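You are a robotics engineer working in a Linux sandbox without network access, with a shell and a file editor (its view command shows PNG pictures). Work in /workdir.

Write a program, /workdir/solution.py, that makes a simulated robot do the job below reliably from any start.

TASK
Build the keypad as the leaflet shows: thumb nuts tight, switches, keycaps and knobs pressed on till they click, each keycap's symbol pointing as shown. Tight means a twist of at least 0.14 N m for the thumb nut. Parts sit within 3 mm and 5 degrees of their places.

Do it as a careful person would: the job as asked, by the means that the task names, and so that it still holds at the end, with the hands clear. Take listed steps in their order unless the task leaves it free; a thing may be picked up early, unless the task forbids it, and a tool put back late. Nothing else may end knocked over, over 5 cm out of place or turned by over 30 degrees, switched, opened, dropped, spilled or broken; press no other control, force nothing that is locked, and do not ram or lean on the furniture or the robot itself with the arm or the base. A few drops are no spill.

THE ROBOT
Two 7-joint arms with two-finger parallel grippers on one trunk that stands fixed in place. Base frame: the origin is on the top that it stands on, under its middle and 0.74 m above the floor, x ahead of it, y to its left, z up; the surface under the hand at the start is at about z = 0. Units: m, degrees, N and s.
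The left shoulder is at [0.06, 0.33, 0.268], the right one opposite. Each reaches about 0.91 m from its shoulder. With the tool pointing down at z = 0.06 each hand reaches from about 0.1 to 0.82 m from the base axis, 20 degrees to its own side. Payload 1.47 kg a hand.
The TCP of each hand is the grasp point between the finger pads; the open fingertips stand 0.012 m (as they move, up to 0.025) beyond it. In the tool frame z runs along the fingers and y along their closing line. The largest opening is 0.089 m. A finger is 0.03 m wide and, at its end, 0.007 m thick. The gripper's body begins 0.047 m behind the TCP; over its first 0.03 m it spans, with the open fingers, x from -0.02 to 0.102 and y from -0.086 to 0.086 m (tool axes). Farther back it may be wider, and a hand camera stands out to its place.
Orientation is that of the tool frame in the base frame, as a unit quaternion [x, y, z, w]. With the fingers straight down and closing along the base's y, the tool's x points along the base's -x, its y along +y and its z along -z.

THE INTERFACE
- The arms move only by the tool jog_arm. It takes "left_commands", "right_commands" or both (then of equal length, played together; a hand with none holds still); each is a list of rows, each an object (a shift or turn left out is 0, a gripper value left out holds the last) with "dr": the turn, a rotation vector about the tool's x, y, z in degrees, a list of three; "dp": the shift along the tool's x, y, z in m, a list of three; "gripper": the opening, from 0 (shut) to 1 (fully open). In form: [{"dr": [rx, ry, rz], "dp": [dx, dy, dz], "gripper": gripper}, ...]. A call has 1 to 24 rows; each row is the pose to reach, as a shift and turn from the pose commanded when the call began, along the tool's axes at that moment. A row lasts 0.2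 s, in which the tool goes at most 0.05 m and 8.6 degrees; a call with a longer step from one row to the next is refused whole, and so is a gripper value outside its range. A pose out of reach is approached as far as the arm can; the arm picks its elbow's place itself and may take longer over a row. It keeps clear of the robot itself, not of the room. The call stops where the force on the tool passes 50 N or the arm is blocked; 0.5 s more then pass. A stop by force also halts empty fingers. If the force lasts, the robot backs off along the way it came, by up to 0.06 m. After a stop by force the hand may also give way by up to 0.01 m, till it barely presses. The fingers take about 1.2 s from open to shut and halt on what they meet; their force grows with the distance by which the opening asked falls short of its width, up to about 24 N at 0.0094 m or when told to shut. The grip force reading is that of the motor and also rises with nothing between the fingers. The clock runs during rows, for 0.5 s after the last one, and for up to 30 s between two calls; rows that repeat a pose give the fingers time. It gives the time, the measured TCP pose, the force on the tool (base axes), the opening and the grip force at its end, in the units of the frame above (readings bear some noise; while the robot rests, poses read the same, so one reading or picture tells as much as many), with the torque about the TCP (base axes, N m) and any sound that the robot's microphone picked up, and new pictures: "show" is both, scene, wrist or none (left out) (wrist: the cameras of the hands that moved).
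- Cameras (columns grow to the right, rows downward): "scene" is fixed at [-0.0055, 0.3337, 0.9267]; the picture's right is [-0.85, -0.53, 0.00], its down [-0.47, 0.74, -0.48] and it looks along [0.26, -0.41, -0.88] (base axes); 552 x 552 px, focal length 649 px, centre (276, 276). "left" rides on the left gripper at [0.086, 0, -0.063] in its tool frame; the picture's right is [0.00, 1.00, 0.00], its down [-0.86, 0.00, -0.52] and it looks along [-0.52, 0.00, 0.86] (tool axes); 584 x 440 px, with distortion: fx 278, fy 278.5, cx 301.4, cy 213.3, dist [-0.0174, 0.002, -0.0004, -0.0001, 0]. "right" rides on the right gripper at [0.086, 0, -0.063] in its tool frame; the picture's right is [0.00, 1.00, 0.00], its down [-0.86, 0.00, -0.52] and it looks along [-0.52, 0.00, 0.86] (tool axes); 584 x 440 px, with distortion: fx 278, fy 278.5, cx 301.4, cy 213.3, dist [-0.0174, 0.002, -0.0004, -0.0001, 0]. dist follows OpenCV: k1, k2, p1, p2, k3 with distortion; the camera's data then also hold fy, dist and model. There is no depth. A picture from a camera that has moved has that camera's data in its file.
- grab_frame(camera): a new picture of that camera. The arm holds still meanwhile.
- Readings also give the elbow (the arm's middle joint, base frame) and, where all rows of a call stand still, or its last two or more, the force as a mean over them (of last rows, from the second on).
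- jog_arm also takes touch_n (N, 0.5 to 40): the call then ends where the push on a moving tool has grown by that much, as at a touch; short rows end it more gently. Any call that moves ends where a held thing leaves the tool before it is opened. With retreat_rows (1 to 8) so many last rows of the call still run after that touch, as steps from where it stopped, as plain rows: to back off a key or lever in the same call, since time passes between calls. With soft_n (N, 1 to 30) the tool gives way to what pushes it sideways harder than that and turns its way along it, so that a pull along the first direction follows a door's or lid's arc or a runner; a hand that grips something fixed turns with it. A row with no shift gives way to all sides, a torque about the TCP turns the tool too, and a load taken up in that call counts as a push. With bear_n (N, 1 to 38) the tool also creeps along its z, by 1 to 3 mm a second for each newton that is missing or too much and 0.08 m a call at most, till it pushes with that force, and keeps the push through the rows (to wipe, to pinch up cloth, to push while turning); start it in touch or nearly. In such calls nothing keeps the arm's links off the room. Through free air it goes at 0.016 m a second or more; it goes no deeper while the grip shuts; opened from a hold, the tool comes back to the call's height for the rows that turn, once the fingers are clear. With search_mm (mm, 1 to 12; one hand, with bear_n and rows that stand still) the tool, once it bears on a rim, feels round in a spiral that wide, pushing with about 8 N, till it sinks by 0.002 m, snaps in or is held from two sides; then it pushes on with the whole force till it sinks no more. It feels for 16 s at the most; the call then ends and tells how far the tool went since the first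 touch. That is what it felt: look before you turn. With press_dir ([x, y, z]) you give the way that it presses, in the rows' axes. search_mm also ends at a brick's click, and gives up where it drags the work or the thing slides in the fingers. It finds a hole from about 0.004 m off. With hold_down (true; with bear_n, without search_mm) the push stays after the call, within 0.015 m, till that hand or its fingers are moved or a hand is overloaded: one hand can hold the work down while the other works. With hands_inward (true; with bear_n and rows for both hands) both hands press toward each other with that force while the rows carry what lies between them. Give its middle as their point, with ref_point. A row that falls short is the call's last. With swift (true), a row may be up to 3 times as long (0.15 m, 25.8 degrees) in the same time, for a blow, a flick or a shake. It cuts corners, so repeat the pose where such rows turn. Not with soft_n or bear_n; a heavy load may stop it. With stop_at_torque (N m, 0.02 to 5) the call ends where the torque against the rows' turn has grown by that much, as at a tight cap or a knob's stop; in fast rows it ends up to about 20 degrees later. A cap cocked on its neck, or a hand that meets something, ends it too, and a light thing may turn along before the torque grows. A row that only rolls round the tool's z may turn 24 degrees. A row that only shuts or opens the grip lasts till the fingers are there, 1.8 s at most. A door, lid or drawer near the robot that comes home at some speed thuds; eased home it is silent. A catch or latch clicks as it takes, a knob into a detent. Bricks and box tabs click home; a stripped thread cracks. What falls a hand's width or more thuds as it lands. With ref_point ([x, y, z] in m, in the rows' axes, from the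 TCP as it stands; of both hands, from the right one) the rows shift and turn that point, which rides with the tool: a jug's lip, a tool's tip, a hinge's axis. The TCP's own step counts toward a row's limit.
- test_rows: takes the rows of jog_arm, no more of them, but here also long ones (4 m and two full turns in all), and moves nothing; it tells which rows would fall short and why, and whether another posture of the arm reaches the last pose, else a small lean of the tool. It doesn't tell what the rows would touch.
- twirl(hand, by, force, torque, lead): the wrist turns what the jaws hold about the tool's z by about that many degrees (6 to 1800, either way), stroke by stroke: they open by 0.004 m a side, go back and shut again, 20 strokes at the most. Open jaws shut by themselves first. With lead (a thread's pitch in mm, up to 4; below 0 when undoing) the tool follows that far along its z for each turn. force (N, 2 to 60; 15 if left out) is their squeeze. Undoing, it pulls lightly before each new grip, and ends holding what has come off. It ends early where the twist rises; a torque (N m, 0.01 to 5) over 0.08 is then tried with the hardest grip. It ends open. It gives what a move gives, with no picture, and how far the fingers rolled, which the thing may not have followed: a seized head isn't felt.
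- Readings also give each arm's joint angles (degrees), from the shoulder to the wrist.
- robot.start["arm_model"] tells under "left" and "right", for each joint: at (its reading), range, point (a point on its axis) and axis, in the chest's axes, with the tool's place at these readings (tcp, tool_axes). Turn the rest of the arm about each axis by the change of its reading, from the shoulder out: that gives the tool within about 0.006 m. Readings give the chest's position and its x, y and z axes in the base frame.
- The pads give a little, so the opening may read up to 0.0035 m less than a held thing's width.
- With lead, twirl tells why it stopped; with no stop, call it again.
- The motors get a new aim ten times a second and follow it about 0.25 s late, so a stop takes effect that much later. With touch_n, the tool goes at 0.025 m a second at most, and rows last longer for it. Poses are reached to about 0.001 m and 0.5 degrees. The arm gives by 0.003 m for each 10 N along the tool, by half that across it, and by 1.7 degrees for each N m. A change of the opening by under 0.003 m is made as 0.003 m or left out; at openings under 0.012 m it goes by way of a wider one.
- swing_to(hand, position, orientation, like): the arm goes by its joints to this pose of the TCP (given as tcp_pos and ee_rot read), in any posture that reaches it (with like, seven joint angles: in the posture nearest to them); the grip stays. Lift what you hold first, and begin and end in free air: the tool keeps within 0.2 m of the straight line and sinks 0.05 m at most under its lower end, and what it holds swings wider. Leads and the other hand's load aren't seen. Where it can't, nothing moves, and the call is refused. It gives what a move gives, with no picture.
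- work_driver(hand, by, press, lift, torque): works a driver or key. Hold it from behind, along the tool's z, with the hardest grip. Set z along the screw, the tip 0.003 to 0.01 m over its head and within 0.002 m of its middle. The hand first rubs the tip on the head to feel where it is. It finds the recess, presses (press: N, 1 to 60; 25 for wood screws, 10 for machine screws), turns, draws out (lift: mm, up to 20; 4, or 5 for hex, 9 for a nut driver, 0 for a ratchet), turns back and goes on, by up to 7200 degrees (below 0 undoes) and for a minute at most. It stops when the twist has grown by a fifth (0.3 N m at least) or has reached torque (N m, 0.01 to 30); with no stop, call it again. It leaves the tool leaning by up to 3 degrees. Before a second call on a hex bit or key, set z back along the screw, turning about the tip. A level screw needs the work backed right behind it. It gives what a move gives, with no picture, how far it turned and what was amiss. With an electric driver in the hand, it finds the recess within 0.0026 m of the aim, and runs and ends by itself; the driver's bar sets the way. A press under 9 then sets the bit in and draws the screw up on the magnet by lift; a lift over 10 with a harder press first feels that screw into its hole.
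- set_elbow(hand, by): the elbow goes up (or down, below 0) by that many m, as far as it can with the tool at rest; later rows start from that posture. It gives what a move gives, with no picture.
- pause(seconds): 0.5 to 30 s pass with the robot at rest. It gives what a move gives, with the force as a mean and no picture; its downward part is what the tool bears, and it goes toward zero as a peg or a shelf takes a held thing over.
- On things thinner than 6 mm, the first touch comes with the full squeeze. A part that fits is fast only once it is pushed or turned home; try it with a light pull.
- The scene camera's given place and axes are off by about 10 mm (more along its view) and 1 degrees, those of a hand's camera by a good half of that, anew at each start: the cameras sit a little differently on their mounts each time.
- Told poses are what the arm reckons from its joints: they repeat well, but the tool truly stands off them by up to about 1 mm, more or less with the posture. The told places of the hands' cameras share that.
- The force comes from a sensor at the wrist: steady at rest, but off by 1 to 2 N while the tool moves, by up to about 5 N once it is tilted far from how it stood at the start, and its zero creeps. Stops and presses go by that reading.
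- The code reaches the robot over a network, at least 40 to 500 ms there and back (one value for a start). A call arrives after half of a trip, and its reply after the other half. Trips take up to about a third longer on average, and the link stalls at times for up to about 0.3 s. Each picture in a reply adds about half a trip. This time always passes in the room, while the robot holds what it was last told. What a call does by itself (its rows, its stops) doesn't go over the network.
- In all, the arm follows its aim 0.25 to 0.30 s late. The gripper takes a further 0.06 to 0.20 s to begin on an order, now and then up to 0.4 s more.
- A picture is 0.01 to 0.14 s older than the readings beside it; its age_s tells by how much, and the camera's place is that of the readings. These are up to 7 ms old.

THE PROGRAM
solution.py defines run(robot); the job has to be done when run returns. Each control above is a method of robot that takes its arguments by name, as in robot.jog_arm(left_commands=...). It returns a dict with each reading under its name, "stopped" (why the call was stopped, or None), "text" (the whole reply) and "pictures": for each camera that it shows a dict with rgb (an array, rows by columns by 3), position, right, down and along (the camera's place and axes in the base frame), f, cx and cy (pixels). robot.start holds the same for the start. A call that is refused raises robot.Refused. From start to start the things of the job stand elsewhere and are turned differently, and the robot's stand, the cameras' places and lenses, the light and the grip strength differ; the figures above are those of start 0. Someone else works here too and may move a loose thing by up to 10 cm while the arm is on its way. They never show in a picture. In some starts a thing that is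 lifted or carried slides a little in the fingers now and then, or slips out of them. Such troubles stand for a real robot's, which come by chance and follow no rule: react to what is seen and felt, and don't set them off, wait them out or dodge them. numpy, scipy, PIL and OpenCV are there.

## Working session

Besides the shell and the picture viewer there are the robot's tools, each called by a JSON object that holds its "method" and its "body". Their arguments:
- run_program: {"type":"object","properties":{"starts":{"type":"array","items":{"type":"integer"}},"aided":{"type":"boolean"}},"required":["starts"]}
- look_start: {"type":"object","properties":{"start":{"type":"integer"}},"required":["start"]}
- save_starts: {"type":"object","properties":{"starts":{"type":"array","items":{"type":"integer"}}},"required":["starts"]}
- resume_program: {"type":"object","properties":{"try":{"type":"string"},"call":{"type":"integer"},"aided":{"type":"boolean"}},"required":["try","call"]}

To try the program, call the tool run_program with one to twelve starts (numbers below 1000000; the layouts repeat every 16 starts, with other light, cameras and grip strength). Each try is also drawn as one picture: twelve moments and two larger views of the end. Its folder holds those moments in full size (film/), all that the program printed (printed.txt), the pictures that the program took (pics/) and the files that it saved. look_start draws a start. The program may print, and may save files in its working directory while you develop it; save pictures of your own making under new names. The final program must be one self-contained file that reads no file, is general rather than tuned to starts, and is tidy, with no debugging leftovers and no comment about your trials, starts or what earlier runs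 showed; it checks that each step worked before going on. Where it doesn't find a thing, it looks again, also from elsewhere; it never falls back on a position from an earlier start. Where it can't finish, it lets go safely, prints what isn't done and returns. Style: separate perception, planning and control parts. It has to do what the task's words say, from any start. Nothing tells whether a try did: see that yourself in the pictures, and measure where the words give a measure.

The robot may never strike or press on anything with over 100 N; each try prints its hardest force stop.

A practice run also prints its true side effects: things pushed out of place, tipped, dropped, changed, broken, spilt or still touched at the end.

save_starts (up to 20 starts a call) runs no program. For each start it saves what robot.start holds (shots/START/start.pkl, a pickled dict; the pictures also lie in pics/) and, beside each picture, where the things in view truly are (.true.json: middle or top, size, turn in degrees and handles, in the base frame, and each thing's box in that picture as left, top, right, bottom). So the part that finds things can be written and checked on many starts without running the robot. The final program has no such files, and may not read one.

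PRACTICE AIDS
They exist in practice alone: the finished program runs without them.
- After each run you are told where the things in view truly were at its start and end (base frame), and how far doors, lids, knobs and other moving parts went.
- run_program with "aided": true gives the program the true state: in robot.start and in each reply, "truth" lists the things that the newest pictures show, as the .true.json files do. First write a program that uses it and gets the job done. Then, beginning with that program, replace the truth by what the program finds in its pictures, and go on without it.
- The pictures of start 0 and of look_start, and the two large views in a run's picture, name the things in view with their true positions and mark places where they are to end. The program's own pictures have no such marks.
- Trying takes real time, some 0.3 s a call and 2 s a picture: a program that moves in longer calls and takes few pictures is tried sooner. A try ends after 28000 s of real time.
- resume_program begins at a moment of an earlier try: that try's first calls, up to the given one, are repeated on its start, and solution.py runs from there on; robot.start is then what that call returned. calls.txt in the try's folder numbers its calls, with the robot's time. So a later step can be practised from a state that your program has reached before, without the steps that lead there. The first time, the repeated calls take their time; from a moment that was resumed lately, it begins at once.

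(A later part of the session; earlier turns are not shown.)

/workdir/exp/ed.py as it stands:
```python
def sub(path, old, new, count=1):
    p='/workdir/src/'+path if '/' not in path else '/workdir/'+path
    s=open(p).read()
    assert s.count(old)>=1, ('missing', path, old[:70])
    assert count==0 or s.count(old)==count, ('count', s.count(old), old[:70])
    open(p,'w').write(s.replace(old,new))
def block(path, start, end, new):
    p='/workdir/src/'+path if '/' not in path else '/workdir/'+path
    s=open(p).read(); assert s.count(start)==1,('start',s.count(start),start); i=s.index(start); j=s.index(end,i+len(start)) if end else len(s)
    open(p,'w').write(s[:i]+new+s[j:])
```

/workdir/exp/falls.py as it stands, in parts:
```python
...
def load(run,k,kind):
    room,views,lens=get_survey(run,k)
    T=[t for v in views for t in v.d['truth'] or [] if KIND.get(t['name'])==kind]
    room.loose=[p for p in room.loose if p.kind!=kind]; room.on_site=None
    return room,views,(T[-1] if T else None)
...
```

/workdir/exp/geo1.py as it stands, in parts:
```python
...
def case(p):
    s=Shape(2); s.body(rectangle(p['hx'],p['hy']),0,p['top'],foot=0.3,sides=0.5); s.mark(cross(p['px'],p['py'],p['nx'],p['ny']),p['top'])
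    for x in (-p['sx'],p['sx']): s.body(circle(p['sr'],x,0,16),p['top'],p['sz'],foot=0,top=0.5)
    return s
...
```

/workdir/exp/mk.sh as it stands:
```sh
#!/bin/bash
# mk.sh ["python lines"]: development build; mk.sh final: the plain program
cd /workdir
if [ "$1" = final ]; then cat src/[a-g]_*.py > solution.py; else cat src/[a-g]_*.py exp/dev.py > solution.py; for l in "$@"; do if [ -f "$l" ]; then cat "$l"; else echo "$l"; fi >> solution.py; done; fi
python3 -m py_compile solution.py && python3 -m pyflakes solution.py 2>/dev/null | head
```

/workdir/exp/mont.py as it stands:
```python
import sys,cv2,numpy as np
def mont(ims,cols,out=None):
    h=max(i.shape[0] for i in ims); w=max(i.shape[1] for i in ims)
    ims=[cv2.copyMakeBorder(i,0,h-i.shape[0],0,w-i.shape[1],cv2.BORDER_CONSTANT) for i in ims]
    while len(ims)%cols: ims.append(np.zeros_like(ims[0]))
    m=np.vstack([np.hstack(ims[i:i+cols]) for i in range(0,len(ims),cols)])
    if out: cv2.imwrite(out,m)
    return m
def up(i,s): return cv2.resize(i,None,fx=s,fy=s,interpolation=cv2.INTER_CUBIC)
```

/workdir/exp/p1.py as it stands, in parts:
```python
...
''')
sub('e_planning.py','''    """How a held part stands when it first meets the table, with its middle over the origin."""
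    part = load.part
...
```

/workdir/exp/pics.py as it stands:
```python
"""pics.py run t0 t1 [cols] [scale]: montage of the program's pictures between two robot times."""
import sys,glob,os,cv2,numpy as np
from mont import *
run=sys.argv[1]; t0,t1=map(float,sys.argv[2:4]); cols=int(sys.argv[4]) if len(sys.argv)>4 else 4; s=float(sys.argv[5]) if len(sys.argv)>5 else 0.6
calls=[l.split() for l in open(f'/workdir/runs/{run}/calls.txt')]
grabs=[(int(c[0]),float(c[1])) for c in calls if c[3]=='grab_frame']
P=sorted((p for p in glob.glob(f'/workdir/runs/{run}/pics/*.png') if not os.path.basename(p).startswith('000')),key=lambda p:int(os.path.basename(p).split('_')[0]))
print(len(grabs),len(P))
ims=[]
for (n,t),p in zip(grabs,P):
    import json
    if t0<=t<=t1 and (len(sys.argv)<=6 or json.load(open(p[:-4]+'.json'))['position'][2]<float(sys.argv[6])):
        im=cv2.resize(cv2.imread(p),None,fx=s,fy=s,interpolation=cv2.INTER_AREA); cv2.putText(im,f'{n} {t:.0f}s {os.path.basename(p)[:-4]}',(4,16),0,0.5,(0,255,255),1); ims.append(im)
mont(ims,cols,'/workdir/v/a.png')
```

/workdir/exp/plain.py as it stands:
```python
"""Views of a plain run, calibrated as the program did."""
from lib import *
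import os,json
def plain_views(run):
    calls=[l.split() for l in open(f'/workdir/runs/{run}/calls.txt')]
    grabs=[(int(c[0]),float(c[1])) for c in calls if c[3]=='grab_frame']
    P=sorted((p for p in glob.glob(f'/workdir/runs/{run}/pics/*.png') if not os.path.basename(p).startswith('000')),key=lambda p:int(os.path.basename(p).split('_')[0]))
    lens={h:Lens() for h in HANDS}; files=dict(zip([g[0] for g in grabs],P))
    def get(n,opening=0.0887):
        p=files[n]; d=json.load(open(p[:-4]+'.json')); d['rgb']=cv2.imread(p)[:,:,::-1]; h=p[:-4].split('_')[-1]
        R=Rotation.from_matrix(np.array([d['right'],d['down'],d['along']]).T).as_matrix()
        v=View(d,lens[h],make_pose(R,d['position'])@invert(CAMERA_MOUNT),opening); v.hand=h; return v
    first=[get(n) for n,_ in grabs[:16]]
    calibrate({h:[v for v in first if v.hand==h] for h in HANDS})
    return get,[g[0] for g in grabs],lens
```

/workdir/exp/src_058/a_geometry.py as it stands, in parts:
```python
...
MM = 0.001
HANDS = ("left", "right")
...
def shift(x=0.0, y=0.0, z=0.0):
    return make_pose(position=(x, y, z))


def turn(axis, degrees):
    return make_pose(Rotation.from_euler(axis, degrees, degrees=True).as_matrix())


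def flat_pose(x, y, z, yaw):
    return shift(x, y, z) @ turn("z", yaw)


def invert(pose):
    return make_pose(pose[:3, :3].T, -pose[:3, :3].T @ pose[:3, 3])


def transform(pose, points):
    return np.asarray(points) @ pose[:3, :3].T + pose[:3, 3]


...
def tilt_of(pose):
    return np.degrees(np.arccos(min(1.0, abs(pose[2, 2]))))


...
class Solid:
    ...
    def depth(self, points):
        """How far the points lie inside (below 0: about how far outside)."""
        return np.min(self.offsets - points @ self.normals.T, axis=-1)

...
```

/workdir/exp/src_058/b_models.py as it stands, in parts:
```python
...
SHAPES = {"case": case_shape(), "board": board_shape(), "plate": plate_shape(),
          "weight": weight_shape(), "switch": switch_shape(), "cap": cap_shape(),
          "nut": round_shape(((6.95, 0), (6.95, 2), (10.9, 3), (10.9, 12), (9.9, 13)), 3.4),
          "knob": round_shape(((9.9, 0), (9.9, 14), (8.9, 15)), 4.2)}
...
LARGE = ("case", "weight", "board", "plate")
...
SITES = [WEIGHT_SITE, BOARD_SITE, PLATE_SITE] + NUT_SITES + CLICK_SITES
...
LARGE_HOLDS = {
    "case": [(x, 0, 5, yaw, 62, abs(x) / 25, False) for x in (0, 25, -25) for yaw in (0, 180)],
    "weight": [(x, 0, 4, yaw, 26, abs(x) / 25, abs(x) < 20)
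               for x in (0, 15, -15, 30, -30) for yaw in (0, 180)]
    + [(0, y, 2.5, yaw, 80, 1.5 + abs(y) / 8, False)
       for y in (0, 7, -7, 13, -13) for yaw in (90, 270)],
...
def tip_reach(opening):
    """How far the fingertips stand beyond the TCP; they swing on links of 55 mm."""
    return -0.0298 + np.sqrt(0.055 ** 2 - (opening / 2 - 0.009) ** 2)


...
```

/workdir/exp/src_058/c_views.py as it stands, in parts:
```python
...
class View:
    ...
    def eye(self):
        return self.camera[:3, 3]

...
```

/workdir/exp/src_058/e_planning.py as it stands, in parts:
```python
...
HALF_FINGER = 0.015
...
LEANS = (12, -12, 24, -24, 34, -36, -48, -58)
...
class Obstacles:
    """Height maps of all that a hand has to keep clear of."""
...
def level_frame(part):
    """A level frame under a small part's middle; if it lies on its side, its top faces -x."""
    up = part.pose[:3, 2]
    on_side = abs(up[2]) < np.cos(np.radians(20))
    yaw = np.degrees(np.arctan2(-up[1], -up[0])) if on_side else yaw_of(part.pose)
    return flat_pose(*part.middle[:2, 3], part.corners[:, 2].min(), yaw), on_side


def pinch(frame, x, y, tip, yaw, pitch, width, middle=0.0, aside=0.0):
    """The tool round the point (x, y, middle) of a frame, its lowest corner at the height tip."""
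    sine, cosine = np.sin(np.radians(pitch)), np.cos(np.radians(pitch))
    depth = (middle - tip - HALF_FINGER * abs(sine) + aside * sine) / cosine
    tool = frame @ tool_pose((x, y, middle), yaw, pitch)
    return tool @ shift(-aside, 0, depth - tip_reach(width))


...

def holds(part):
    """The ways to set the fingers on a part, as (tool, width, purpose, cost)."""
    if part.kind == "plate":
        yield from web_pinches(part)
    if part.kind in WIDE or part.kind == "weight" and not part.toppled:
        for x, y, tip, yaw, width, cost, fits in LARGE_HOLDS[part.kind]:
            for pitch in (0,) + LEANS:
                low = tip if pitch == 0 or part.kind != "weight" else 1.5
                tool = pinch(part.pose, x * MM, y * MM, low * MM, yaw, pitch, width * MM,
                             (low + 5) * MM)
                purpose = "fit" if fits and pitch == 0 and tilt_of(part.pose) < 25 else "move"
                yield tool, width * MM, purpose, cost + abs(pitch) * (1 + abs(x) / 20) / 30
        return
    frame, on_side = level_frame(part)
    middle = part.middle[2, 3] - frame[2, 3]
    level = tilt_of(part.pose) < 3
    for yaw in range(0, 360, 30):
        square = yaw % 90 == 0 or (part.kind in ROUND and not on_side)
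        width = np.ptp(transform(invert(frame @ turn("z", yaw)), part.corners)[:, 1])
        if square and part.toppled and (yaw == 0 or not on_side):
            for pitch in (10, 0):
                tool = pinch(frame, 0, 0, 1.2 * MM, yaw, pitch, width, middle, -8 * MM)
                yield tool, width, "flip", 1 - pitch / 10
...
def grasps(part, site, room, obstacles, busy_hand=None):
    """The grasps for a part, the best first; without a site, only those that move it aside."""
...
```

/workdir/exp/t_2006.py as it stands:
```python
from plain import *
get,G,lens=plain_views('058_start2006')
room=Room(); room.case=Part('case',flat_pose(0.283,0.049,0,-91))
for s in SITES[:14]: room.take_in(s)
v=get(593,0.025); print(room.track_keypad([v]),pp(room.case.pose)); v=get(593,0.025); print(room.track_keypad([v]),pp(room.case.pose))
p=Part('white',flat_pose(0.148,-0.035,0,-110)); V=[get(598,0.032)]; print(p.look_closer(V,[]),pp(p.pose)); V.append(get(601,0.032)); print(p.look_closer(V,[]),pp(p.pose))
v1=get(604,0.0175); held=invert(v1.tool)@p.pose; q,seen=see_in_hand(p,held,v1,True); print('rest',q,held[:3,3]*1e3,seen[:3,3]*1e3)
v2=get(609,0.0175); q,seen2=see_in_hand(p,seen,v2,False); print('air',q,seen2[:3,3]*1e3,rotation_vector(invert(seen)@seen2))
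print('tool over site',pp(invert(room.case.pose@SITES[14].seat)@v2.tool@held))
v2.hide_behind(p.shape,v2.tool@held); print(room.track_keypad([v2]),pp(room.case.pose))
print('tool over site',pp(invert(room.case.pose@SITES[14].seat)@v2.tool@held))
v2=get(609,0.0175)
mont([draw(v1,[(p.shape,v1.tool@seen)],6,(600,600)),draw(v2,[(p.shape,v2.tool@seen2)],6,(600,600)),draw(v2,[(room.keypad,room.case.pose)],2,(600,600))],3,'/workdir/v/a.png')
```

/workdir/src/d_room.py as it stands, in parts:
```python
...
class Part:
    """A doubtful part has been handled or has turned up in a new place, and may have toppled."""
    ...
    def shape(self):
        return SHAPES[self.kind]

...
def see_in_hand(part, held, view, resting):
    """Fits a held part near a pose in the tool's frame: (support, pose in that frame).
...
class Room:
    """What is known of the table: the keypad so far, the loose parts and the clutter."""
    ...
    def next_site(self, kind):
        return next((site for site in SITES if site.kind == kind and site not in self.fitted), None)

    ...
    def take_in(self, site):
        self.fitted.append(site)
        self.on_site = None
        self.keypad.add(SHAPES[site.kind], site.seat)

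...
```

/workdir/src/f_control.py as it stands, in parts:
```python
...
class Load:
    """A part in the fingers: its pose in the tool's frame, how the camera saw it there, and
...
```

View /workdir/v/a.png

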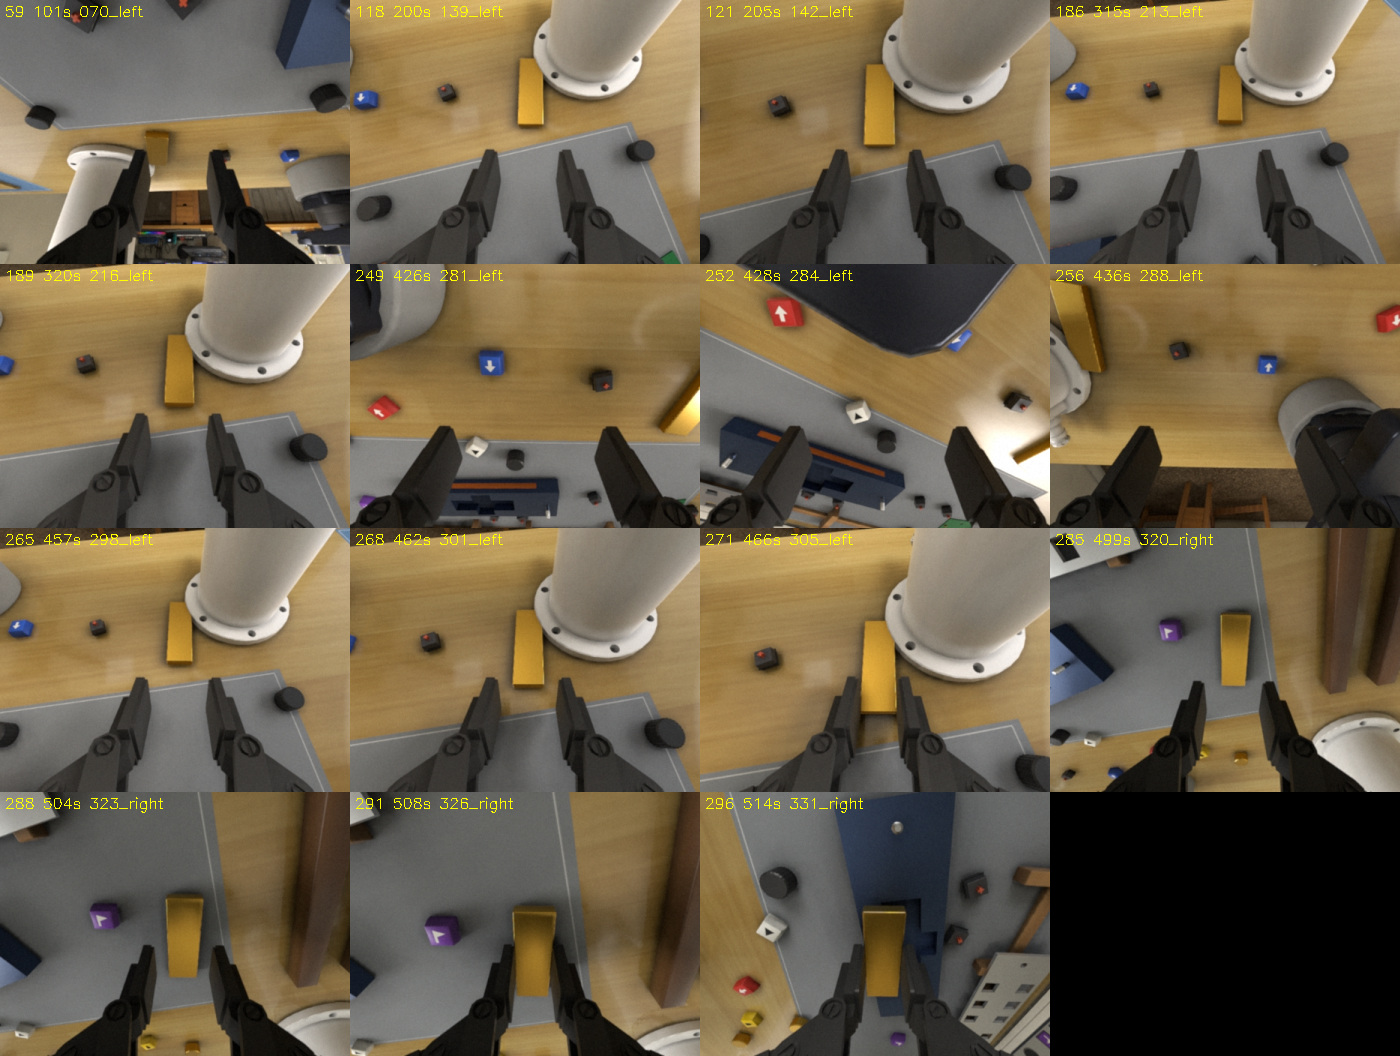

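```bash
cd /workdir/exp; cat > t_ov.py <<'EOF'
from lib import *
for kind in LARGE:
    part=Part(kind,np.eye(4))
    for x,y,tip,yaw,width,cost,fits in LARGE_HOLDS[kind]:
        row=[]
        for pitch in (0,)+LEANS:
            low = tip if pitch == 0 or part.kind != "weight" else 1.5
            tool = pinch(part.pose, x * MM, y * MM, low * MM, yaw, pitch, width * MM,(low + 5) * MM)
            t=tip_reach(width*MM)/MM
            pads=np.array([(a,s*(width/2-1.5),t-b) for a in np.arange(-14.5,15,1) for b in np.arange(0.5,25,1) for s in (1,-1)])*MM
            L=transform(tool,pads); row.append(np.any([s.depth(L)>0 for s in part.shape.solids],0).sum()//2)
        if yaw in (0,90): print(kind,x,y,tip,yaw,np.array(row))
print((0,)+LEANS)
EOF
python3 t_ov.py; python3 pics.py 058_start2004 100 520 4 0.6 0.24
```

```text
case 0 0 5 0 [450 364 364 293 293 243 236 227 248]
case 25 0 5 0 [450 364 364 293 293 243 236 227 248]
case -25 0 5 0 [450 364 364 293 293 243 236 227 248]
weight 0 0 4 0 [120 114 114  62  62  49  49  46  51]
weight 15 0 4 0 [120 114 114  62  62  49  49  46  39]
weight -15 0 4 0 [120 114 114  62  62  49  49  46  51]
weight 30 0 4 0 [100 108  81  62  27  49   7   0   0]
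weight -30 0 4 0 [100  81 108  27  62   8  49  46  51]
weight 0 0 2.5 90 [156  98  98  44  44  23  20   3   0]
weight 0 7 2.5 90 [126 100  60  62  11  49   0   0   0]
weight 0 -7 2.5 90 [126  60 100  11  62   0  49  38  12]
weight 0 13 2.5 90 [90 81 33 62  0 49  0  0  0]
weight 0 -13 2.5 90 [90 33 81  0 62  0 49 46 43]
board 44 0 8 0 [60 36 36 20 20  2  1  0  0]
board 44 16 8.5 90 [60 34 34 18 18  2  0  0  0]
board 44 -16 8.5 90 [60 34 34 18 18  2  0  0 12]
plate 0 0 -1.5 0 [90 44 44 24 24 19 19 18 20]
plate 20 0 -1.5 0 [90 44 44 24 24 19 19 18 20]
plate -20 0 -1.5 0 [90 44 44 24 24 19 19 18 20]
plate 50 0 -1.5 0 [90 44 44 24 24 19 19 18 20]
plate -50 0 -1.5 0 [90 44 44 24 24 19 19 18 20]
plate 80 0 -1.5 0 [90 44 44 24 22 19 13  4  0]
plate -80 0 -1.5 0 [90 44 44 22 24 14 19 18 20]
plate 0 0 -5 0 [90 88 88 54 54 43 42 39 42]
plate 25 0 -5 0 [90 88 88 54 54 43 42 39 42]
plate -25 0 -5 0 [90 88 88 54 54 43 42 39 42]
(0, 12, -12, 24, -24, 34, -36, -48, -58)
253 253
```

View /workdir/v/a.png

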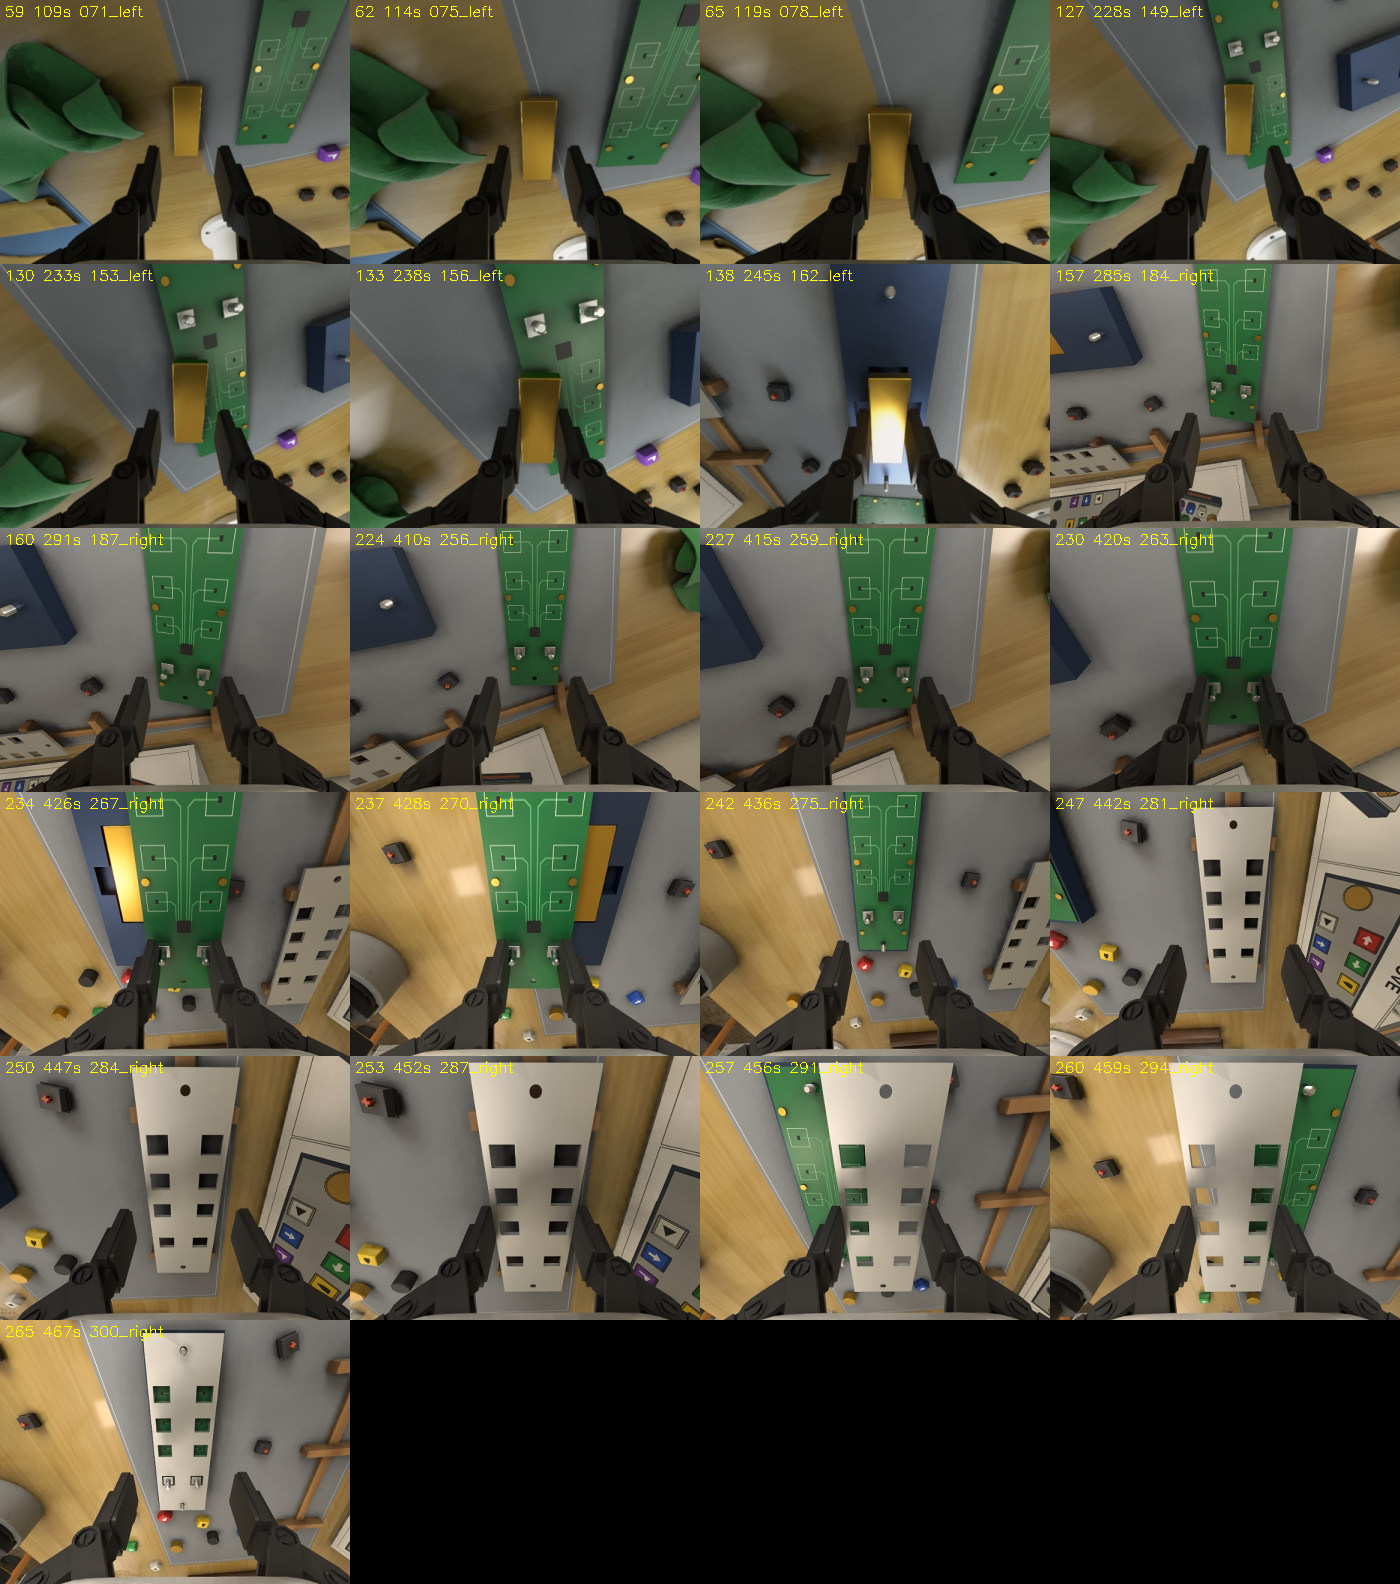

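```bash
cd /workdir/exp; cat > p3.py <<'EOF'
from ed import *
sub('e_planning.py','''def holds(part):
''','''def pad_contact(shape, tool, width):
    """How many square millimetres of each pad meet a shape; the width is in millimetres too."""
    pads = itertools.product(np.arange(-14.5, 15), (width / 2 - 1.5, 1.5 - width / 2),
                             tip_reach(width * MM) / MM - np.arange(0.5, 20))
    points = transform(tool, np.array(list(pads)) * MM)
    return np.any([solid.depth(points) > 0 for solid in shape.solids], 0).sum() / 2


@functools.lru_cache(maxsize=None)
def large_pinches(kind):
    """Ways to pinch a large part, in its own frame: (tool, width, whether it can fit it, cost).

    Fingers that lean so far that they would miss the part put their lowest corner at the hold.
    """
    found = []
    for hold, pitch in itertools.product(LARGE_HOLDS[kind], (0,) + LEANS):
        x, y, tip, yaw, width, cost, fits = hold
        low = tip if pitch == 0 or kind != "weight" else 1.5
        for middle, aside in ((low + 5, 0), (low, np.sign(pitch) * HALF_FINGER)):
            tool = pinch(np.eye(4), x * MM, y * MM, low * MM, yaw, pitch, width * MM, middle * MM,
                         aside)
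            if pad_contact(SHAPES[kind], tool, width) > 15:
                found.append((tool, width * MM, fits and pitch == 0,
                              cost + abs(pitch) * (1 + abs(x) / 20) / 30))
                break
    return found


def holds(part):
''')
block('e_planning.py','''        for x, y, tip, yaw, width, cost, fits in LARGE_HOLDS[part.kind]:
''','''        return
    frame, on_side = level_frame(part)''','''        for tool, width, fits, cost in large_pinches(part.kind):
            purpose = "fit" if fits and tilt_of(part.pose) < 25 else "move"
            yield part.pose @ tool, width, purpose, cost
''')
EOF
python3 p3.py; cat > t_ov2.py <<'EOF'
from lib import *
for kind in LARGE:
    t=time.time(); L=large_pinches(kind); print(kind,len(L),len(LARGE_HOLDS[kind])*9,'%.2fs'%(time.time()-t),min(pad_contact(SHAPES[kind],l[0],l[1]/MM) for l in L))
# large parts set against an arm's base: is there a cheap grasp?
for kind in ('weight','board','plate'):
    out=[]
    for az in (-90,-45,0):
        for yaw in (0,45,90,270):
            room=Room(); room.case=Part('case',flat_pose(0.3,0.0,0,-90))
            for d in np.arange(0.06,0.2,0.002):
                pose=shift(0.06,0.33)@turn('z',az)@shift(d)@turn('z',yaw); 
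                S=SHAPES[kind].size; loc=transform(invert(pose),np.array([0.06,0.33,0]))[:2]
                if np.linalg.norm(np.maximum(np.abs(loc)-S[:2]/2,0))>0.066: break
            p=Part(kind,pose); room.loose=[p]; g=grasps(p,room.next_site(kind),room,Obstacles(room,p))[0]
            out.append('%.0f/%.0f'%(g.cost,tilt_of(g.tool)))
    print(kind,out)
EOF
python3 t_ov2.py
```

```text
case 54 54 0.05s 224.0
weight 178 180 0.16s 20.0
board 54 54 0.08s 18.0
plate 180 180 0.07s 18.0
weight ['6/24', '7/58', '14/34', '14/34', '6/34', '7/58', '14/34', '14/34', '6/34', '7/58', '14/34', '14/34']
board ['3/0', '5/0', '9/24', '9/24', '3/0', '6/0', '9/24', '9/24', '6/12', '7/12', '9/24', '9/24']
plate ['5/0', '6/24', '13/24', '13/24', '6/24', '6/24', '13/40', '13/24', '6/24', '6/24', '13/40', '13/24']
```

```bash
cd /workdir/exp; cat >> t_2006.py <<'EOF'
pickle.dump(dict(lens={h:(lens[h].mount,lens[h].grey) for h in HANDS},case=room.case.pose,held=held,seen=seen),open('/workdir/exp/s2006.pkl','wb'))
print(see_in_hand(p,seen,get(609,0.0175),False))
EOF
python3 t_2006.py | tail -5; cat > x_slid.py <<'EOF'
BLIND=False
def _slid(job):
    d=pickle.load(open('/workdir/exp/s2006.pkl','rb')); room=job.room; room.case=Part('case',d['case'])
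    for s in SITES[:14]: room.take_in(s)
    for h,a in job.arms.items(): a.lens.mount,a.lens.grey=d['lens'][h]
    job.surveys,job.stale,job.busy_hand=2,False,'right'; arm=job.arms['right']
    arm.load=Load(Part('white',np.eye(4)),arm.opening,d['held'],d['seen'])
    fetch=job.fetch
    def once(site): job.fetch=fetch; return arm,0
    job.fetch=once
    if BLIND: job.hover=lambda *a:None
    job.steps=lambda:[('cap',job.click_on,SITES[14])]
EXPERIMENT=_slid
EOF
cd ..; exp/mk.sh exp/x_slid.py
```

```text
tool over site [-0.18 -0.31 12.02 -0.37  0.28 -0.33]
(np.float64(0.594107116984165), array([[-1.  , -0.  , -0.01,  0.  ],
       [-0.  ,  1.  ,  0.  , -0.  ],
       [ 0.01,  0.  , -1.  ,  0.03],
       [ 0.  ,  0.  ,  0.  ,  1.  ]]))
```

{"method": "resume_program", "body": {"try": "058_start2006", "call": 608, "aided": true}}

```text
start 2006: the program ran to its end; ended at 1097 s after 16 calls; force stops 0; side effects: none; picture: runs/059_start2006/film.png
truly, at the start (base frame, m): keypad case middle [0.283, 0.049, 0.017], turned -91.0 degrees; brass weight middle [0.152, 0.232, 0.005], turned -37.0 degrees; circuit board middle [0.483, 0.017, 0.019], turned 92.0 degrees; switch plate middle [0.432, -0.034, 0.016], turned -88.0 degrees; thumb nut middle [0.307, -0.135, 0.007], turned 171.0 degrees; thumb nut middle [0.36, -0.192, 0.007], turned -100.0 degrees; key switch middle [0.361, 0.3, 0.008], turned 11.0 degrees; key switch middle [0.278, 0.214, 0.008], turned -175.0 degrees; key switch middle [0.36, 0.202, 0.008], turned 40.0 degrees; key switch middle [0.23, 0.332, 0.008], turned 18.0 degrees; key switch middle [0.182, 0.17, 0.008], turned 137.0 degrees; key switch middle [0.161, 0.311, 0.008], turned -129.0 degrees; red keycap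 middle [0.129, -0.12, 0.006], turned -110.0 degrees; green keycap middle [0.122, 0.061, 0.006], turned 85.0 degrees; yellow keycap middle [0.216, -0.012, 0.006], turned -79.0 degrees; white keycap middle [0.148, -0.035, 0.006], turned -110.0 degrees
truly, at the end (base frame, m): keypad case middle [0.282, 0.048, 0.017], turned -91.0 degrees; circuit board middle [0.282, 0.048, 0.029], turned -91.0 degrees; switch plate middle [0.281, 0.048, 0.025], turned -91.0 degrees; thumb nut middle [0.28, -0.036, 0.033], turned 172.0 degrees; thumb nut middle [0.283, 0.132, 0.033], turned -125.0 degrees; key switch middle [0.299, 0.044, 0.029], turned -1.0 degrees; key switch middle [0.3, 0.1, 0.029], turned 179.0 degrees; key switch middle [0.3, 0.072, 0.029], turned -1.0 degrees; key switch middle [0.264, 0.073, 0.029], turned -1.0 degrees; key switch middle [0.264, 0.101, 0.029], turned 89.0 degrees; key switch middle [0.263, 0.045, 0.029], turned 179.0 degrees; red keycap middle [0.3, 0.1, 0.039], turned -91.0 degrees; green keycap middle [0.3, 0.072, 0.039], turned -91.0 degrees; yellow keycap middle [0.299, 0.044, 0.039], turned -91.0 degrees; white keycap middle [0.264, 0.101, 0.039], turned -91.0 degrees; blue keycap middle [0.209, 0.064, 0.006], turned 3.0 degrees
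The keypad is built.
```

```bash
cd /workdir; cut -c1-220 runs/059_start2006/log.txt; exp/mk.sh exp/x_slid.py BLIND=True
```

```text
[0 0s v-1] STEP 0 click_on ('white', -52, -18) call 0
[4 1080s v0]   inhand white air sup 0.69 d(tool) [-0.01  0.01  3.29] [-0.14  0.47  0.  ] true d[ 0.24 -0.3  -0.12] yaw -91.0 tilt 1
[4 1080s v0]   track True sup 0.78 d [-0.6  -0.31  0.85  0.02] z 0.4
[5 1082s v0]    jog_a r {'touch_n': 3} z 65.6 F [0.4, 0.6, 2.0] w 16.4 part [-51.84 -18.09  34.32   0.23   0.17   0.2 ] ['stopped in row 4 (right hand): touch']
[6 1084s v0]    jog_a r {} z 65.4 F [-0.3, -0.4, 6.5] w 16.4 part [-51.89 -18.04  34.12   0.15   0.25   0.2 ] []
[7 1085s v0]    jog_a r {} z 65.3 F [-0.3, -0.6, 9.7] w 16.4 part [-51.88 -17.95  34.02   0.31   0.41   0.2 ] []
[8 1086s v0]    jog_a r {} z 64.4 F [-0.2, -0.2, 11.3] w 16.4 part [-51.66 -17.94  33.12   0.31   0.57   0.2 ] ['heard: snap']
[9 1087s v0]    jog_a r {} z 64.4 F [1.7, 3.1, 0.3] w 16.4 part [-51.63 -17.99  33.12   0.23   0.33   0.28] []
[9 1087s v0]   PRESSED 22 True
[12 1089s v1]   track True sup 0.78 d [ 0.72 -0.34 -0.46 -0.03] z -0.1
[12 1089s v1]   inspect white [-0.06 -0.08  0.08 -0.   -0.    0.45] sup 0.67 col 0.86 true d[-0.08  0.52  0.28] yaw -91.0 tilt 0
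[16 1097s v1] END real 20 cpu 2
```

{"method": "resume_program", "body": {"try": "058_start2006", "call": 608, "aided": true}}

```text
start 2006: the program ran to its end; ended at 1100 s after 18 calls; force stops 0; side effects: none; picture: runs/060_start2006/film.png
truly, at the start (base frame, m): keypad case middle [0.283, 0.049, 0.017], turned -91.0 degrees; brass weight middle [0.152, 0.232, 0.005], turned -37.0 degrees; circuit board middle [0.483, 0.017, 0.019], turned 92.0 degrees; switch plate middle [0.432, -0.034, 0.016], turned -88.0 degrees; thumb nut middle [0.307, -0.135, 0.007], turned 171.0 degrees; thumb nut middle [0.36, -0.192, 0.007], turned -100.0 degrees; key switch middle [0.361, 0.3, 0.008], turned 11.0 degrees; key switch middle [0.278, 0.214, 0.008], turned -175.0 degrees; key switch middle [0.36, 0.202, 0.008], turned 40.0 degrees; key switch middle [0.23, 0.332, 0.008], turned 18.0 degrees; key switch middle [0.182, 0.17, 0.008], turned 137.0 degrees; key switch middle [0.161, 0.311, 0.008], turned -129.0 degrees; red keycap middle [0.129, -0.12, 0.006], turned -110.0 degrees; green keycap middle [0.122, 0.061, 0.006], turned 85.0 degrees; yellow keycap middle [0.216, -0.012, 0.006], turned -79.0 degrees; white keycap middle [0.148, -0.035, 0.006], turned -110.0 degrees
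truly, at the end (base frame, m): keypad case middle [0.281, 0.048, 0.017], turned -91.0 degrees; circuit board middle [0.282, 0.047, 0.029], turned -91.0 degrees; switch plate middle [0.281, 0.048, 0.025], turned -91.0 degrees; thumb nut middle [0.28, -0.036, 0.033], turned 172.0 degrees; thumb nut middle [0.283, 0.132, 0.033], turned -124.0 degrees; key switch middle [0.299, 0.044, 0.029], turned -1.0 degrees; key switch middle [0.264, 0.072, 0.029], turned -1.0 degrees; key switch middle [0.264, 0.1, 0.029], turned 89.0 degrees; key switch middle [0.263, 0.044, 0.029], turned 179.0 degrees; red keycap middle [0.3, 0.1, 0.039], turned -91.0 degrees; green keycap middle [0.3, 0.072, 0.039], turned -91.0 degrees; yellow keycap middle [0.299, 0.044, 0.039], turned -91.0 degrees; white keycap middle [0.264, 0.1, 0.039], turned -91.0 degrees; blue keycap middle [0.209, 0.064, 0.006], turned 3.0 degrees; purple keycap middle [0.24, -0.249, 0.006], turned 13.0 degrees; dial knob middle [0.358, -0.016, 0.008], turned 119.0 degrees
The keypad is built.
```

```bash
cd /workdir; cut -c1-220 runs/060_start2006/log.txt
```

```text
[0 0s v-1] STEP 0 click_on ('white', -52, -18) call 0
[1 1080s v-1]    jog_a r {'touch_n': 3} z 65.9 F [0.3, 1.5, 0.5] w 16.4 part [-52.27 -18.08  38.77   0.01   0.1    0.22] ['stopped in row 5 (right hand): touch']
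[3 1082s v-1]    jog_a r {'touch_n': 3} z 66.2 F [0.8, 2.7, 1.0] w 16.4 part [-51.65 -18.1   39.07   0.17   0.26   0.39] ['stopped in row 3 (right hand): touch']
[5 1084s v-1]    jog_a r {'touch_n': 3} z 65.7 F [0.3, 0.5, 1.8] w 16.4 part [-52.27 -18.42  38.56  -0.07  -0.31   0.22] ['stopped in row 4 (right hand): touch']
[7 1086s v-1]    jog_a r {'touch_n': 3} z 66.4 F [0.1, 0.8, 1.1] w 16.4 part [-52.11 -18.28  39.26   0.01  -0.23  -0.1 ] ['stopped in row 3 (right hand): touch']
[9 1088s v-1]    jog_a r {'touch_n': 3} z 66.3 F [-0.2, 1.7, 1.2] w 16.4 part [-51.81 -17.98  39.16   0.01  -0.23  -0.26] ['stopped in row 3 (right hand): touch']
[11 1090s v-1]    jog_a r {'touch_n': 3} z 66.4 F [-0.1, 1.4, 1.5] w 16.4 part [-51.71 -17.98  39.26   0.01  -0.23  -0.1 ] ['stopped in row 3 (right hand): touch']
[13 1092s v-1]    jog_a r {'touch_n': 3} z 64.6 F [0.1, 2.5, -2.8] w 16.4 part [-51.91 -18.46  37.46  -0.15  -0.23  -0.1 ] ['heard: snap', 'stopped in row 3 (right hand): touch']
[16 1095s v0]   track True sup 0.77 d [ 0.18 -0.8   0.46  0.09] z 0.0
[16 1095s v0]   inspect white [-0.14 -0.1   0.18 -0.   -0.   -0.  ] sup 0.64 col 0.86 true d[ 0.17 -0.47  0.11] yaw -91.0 tilt 0
[18 1100s v0] END real 31 cpu 1
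```

```bash
cd /workdir && exp/mk.sh final && awk 'length>100{print FILENAME": "FNR": "length}' solution.py; cp -r src exp/src_061 && cp solution.py exp/solution_061.py
```

```text
(no output)
```

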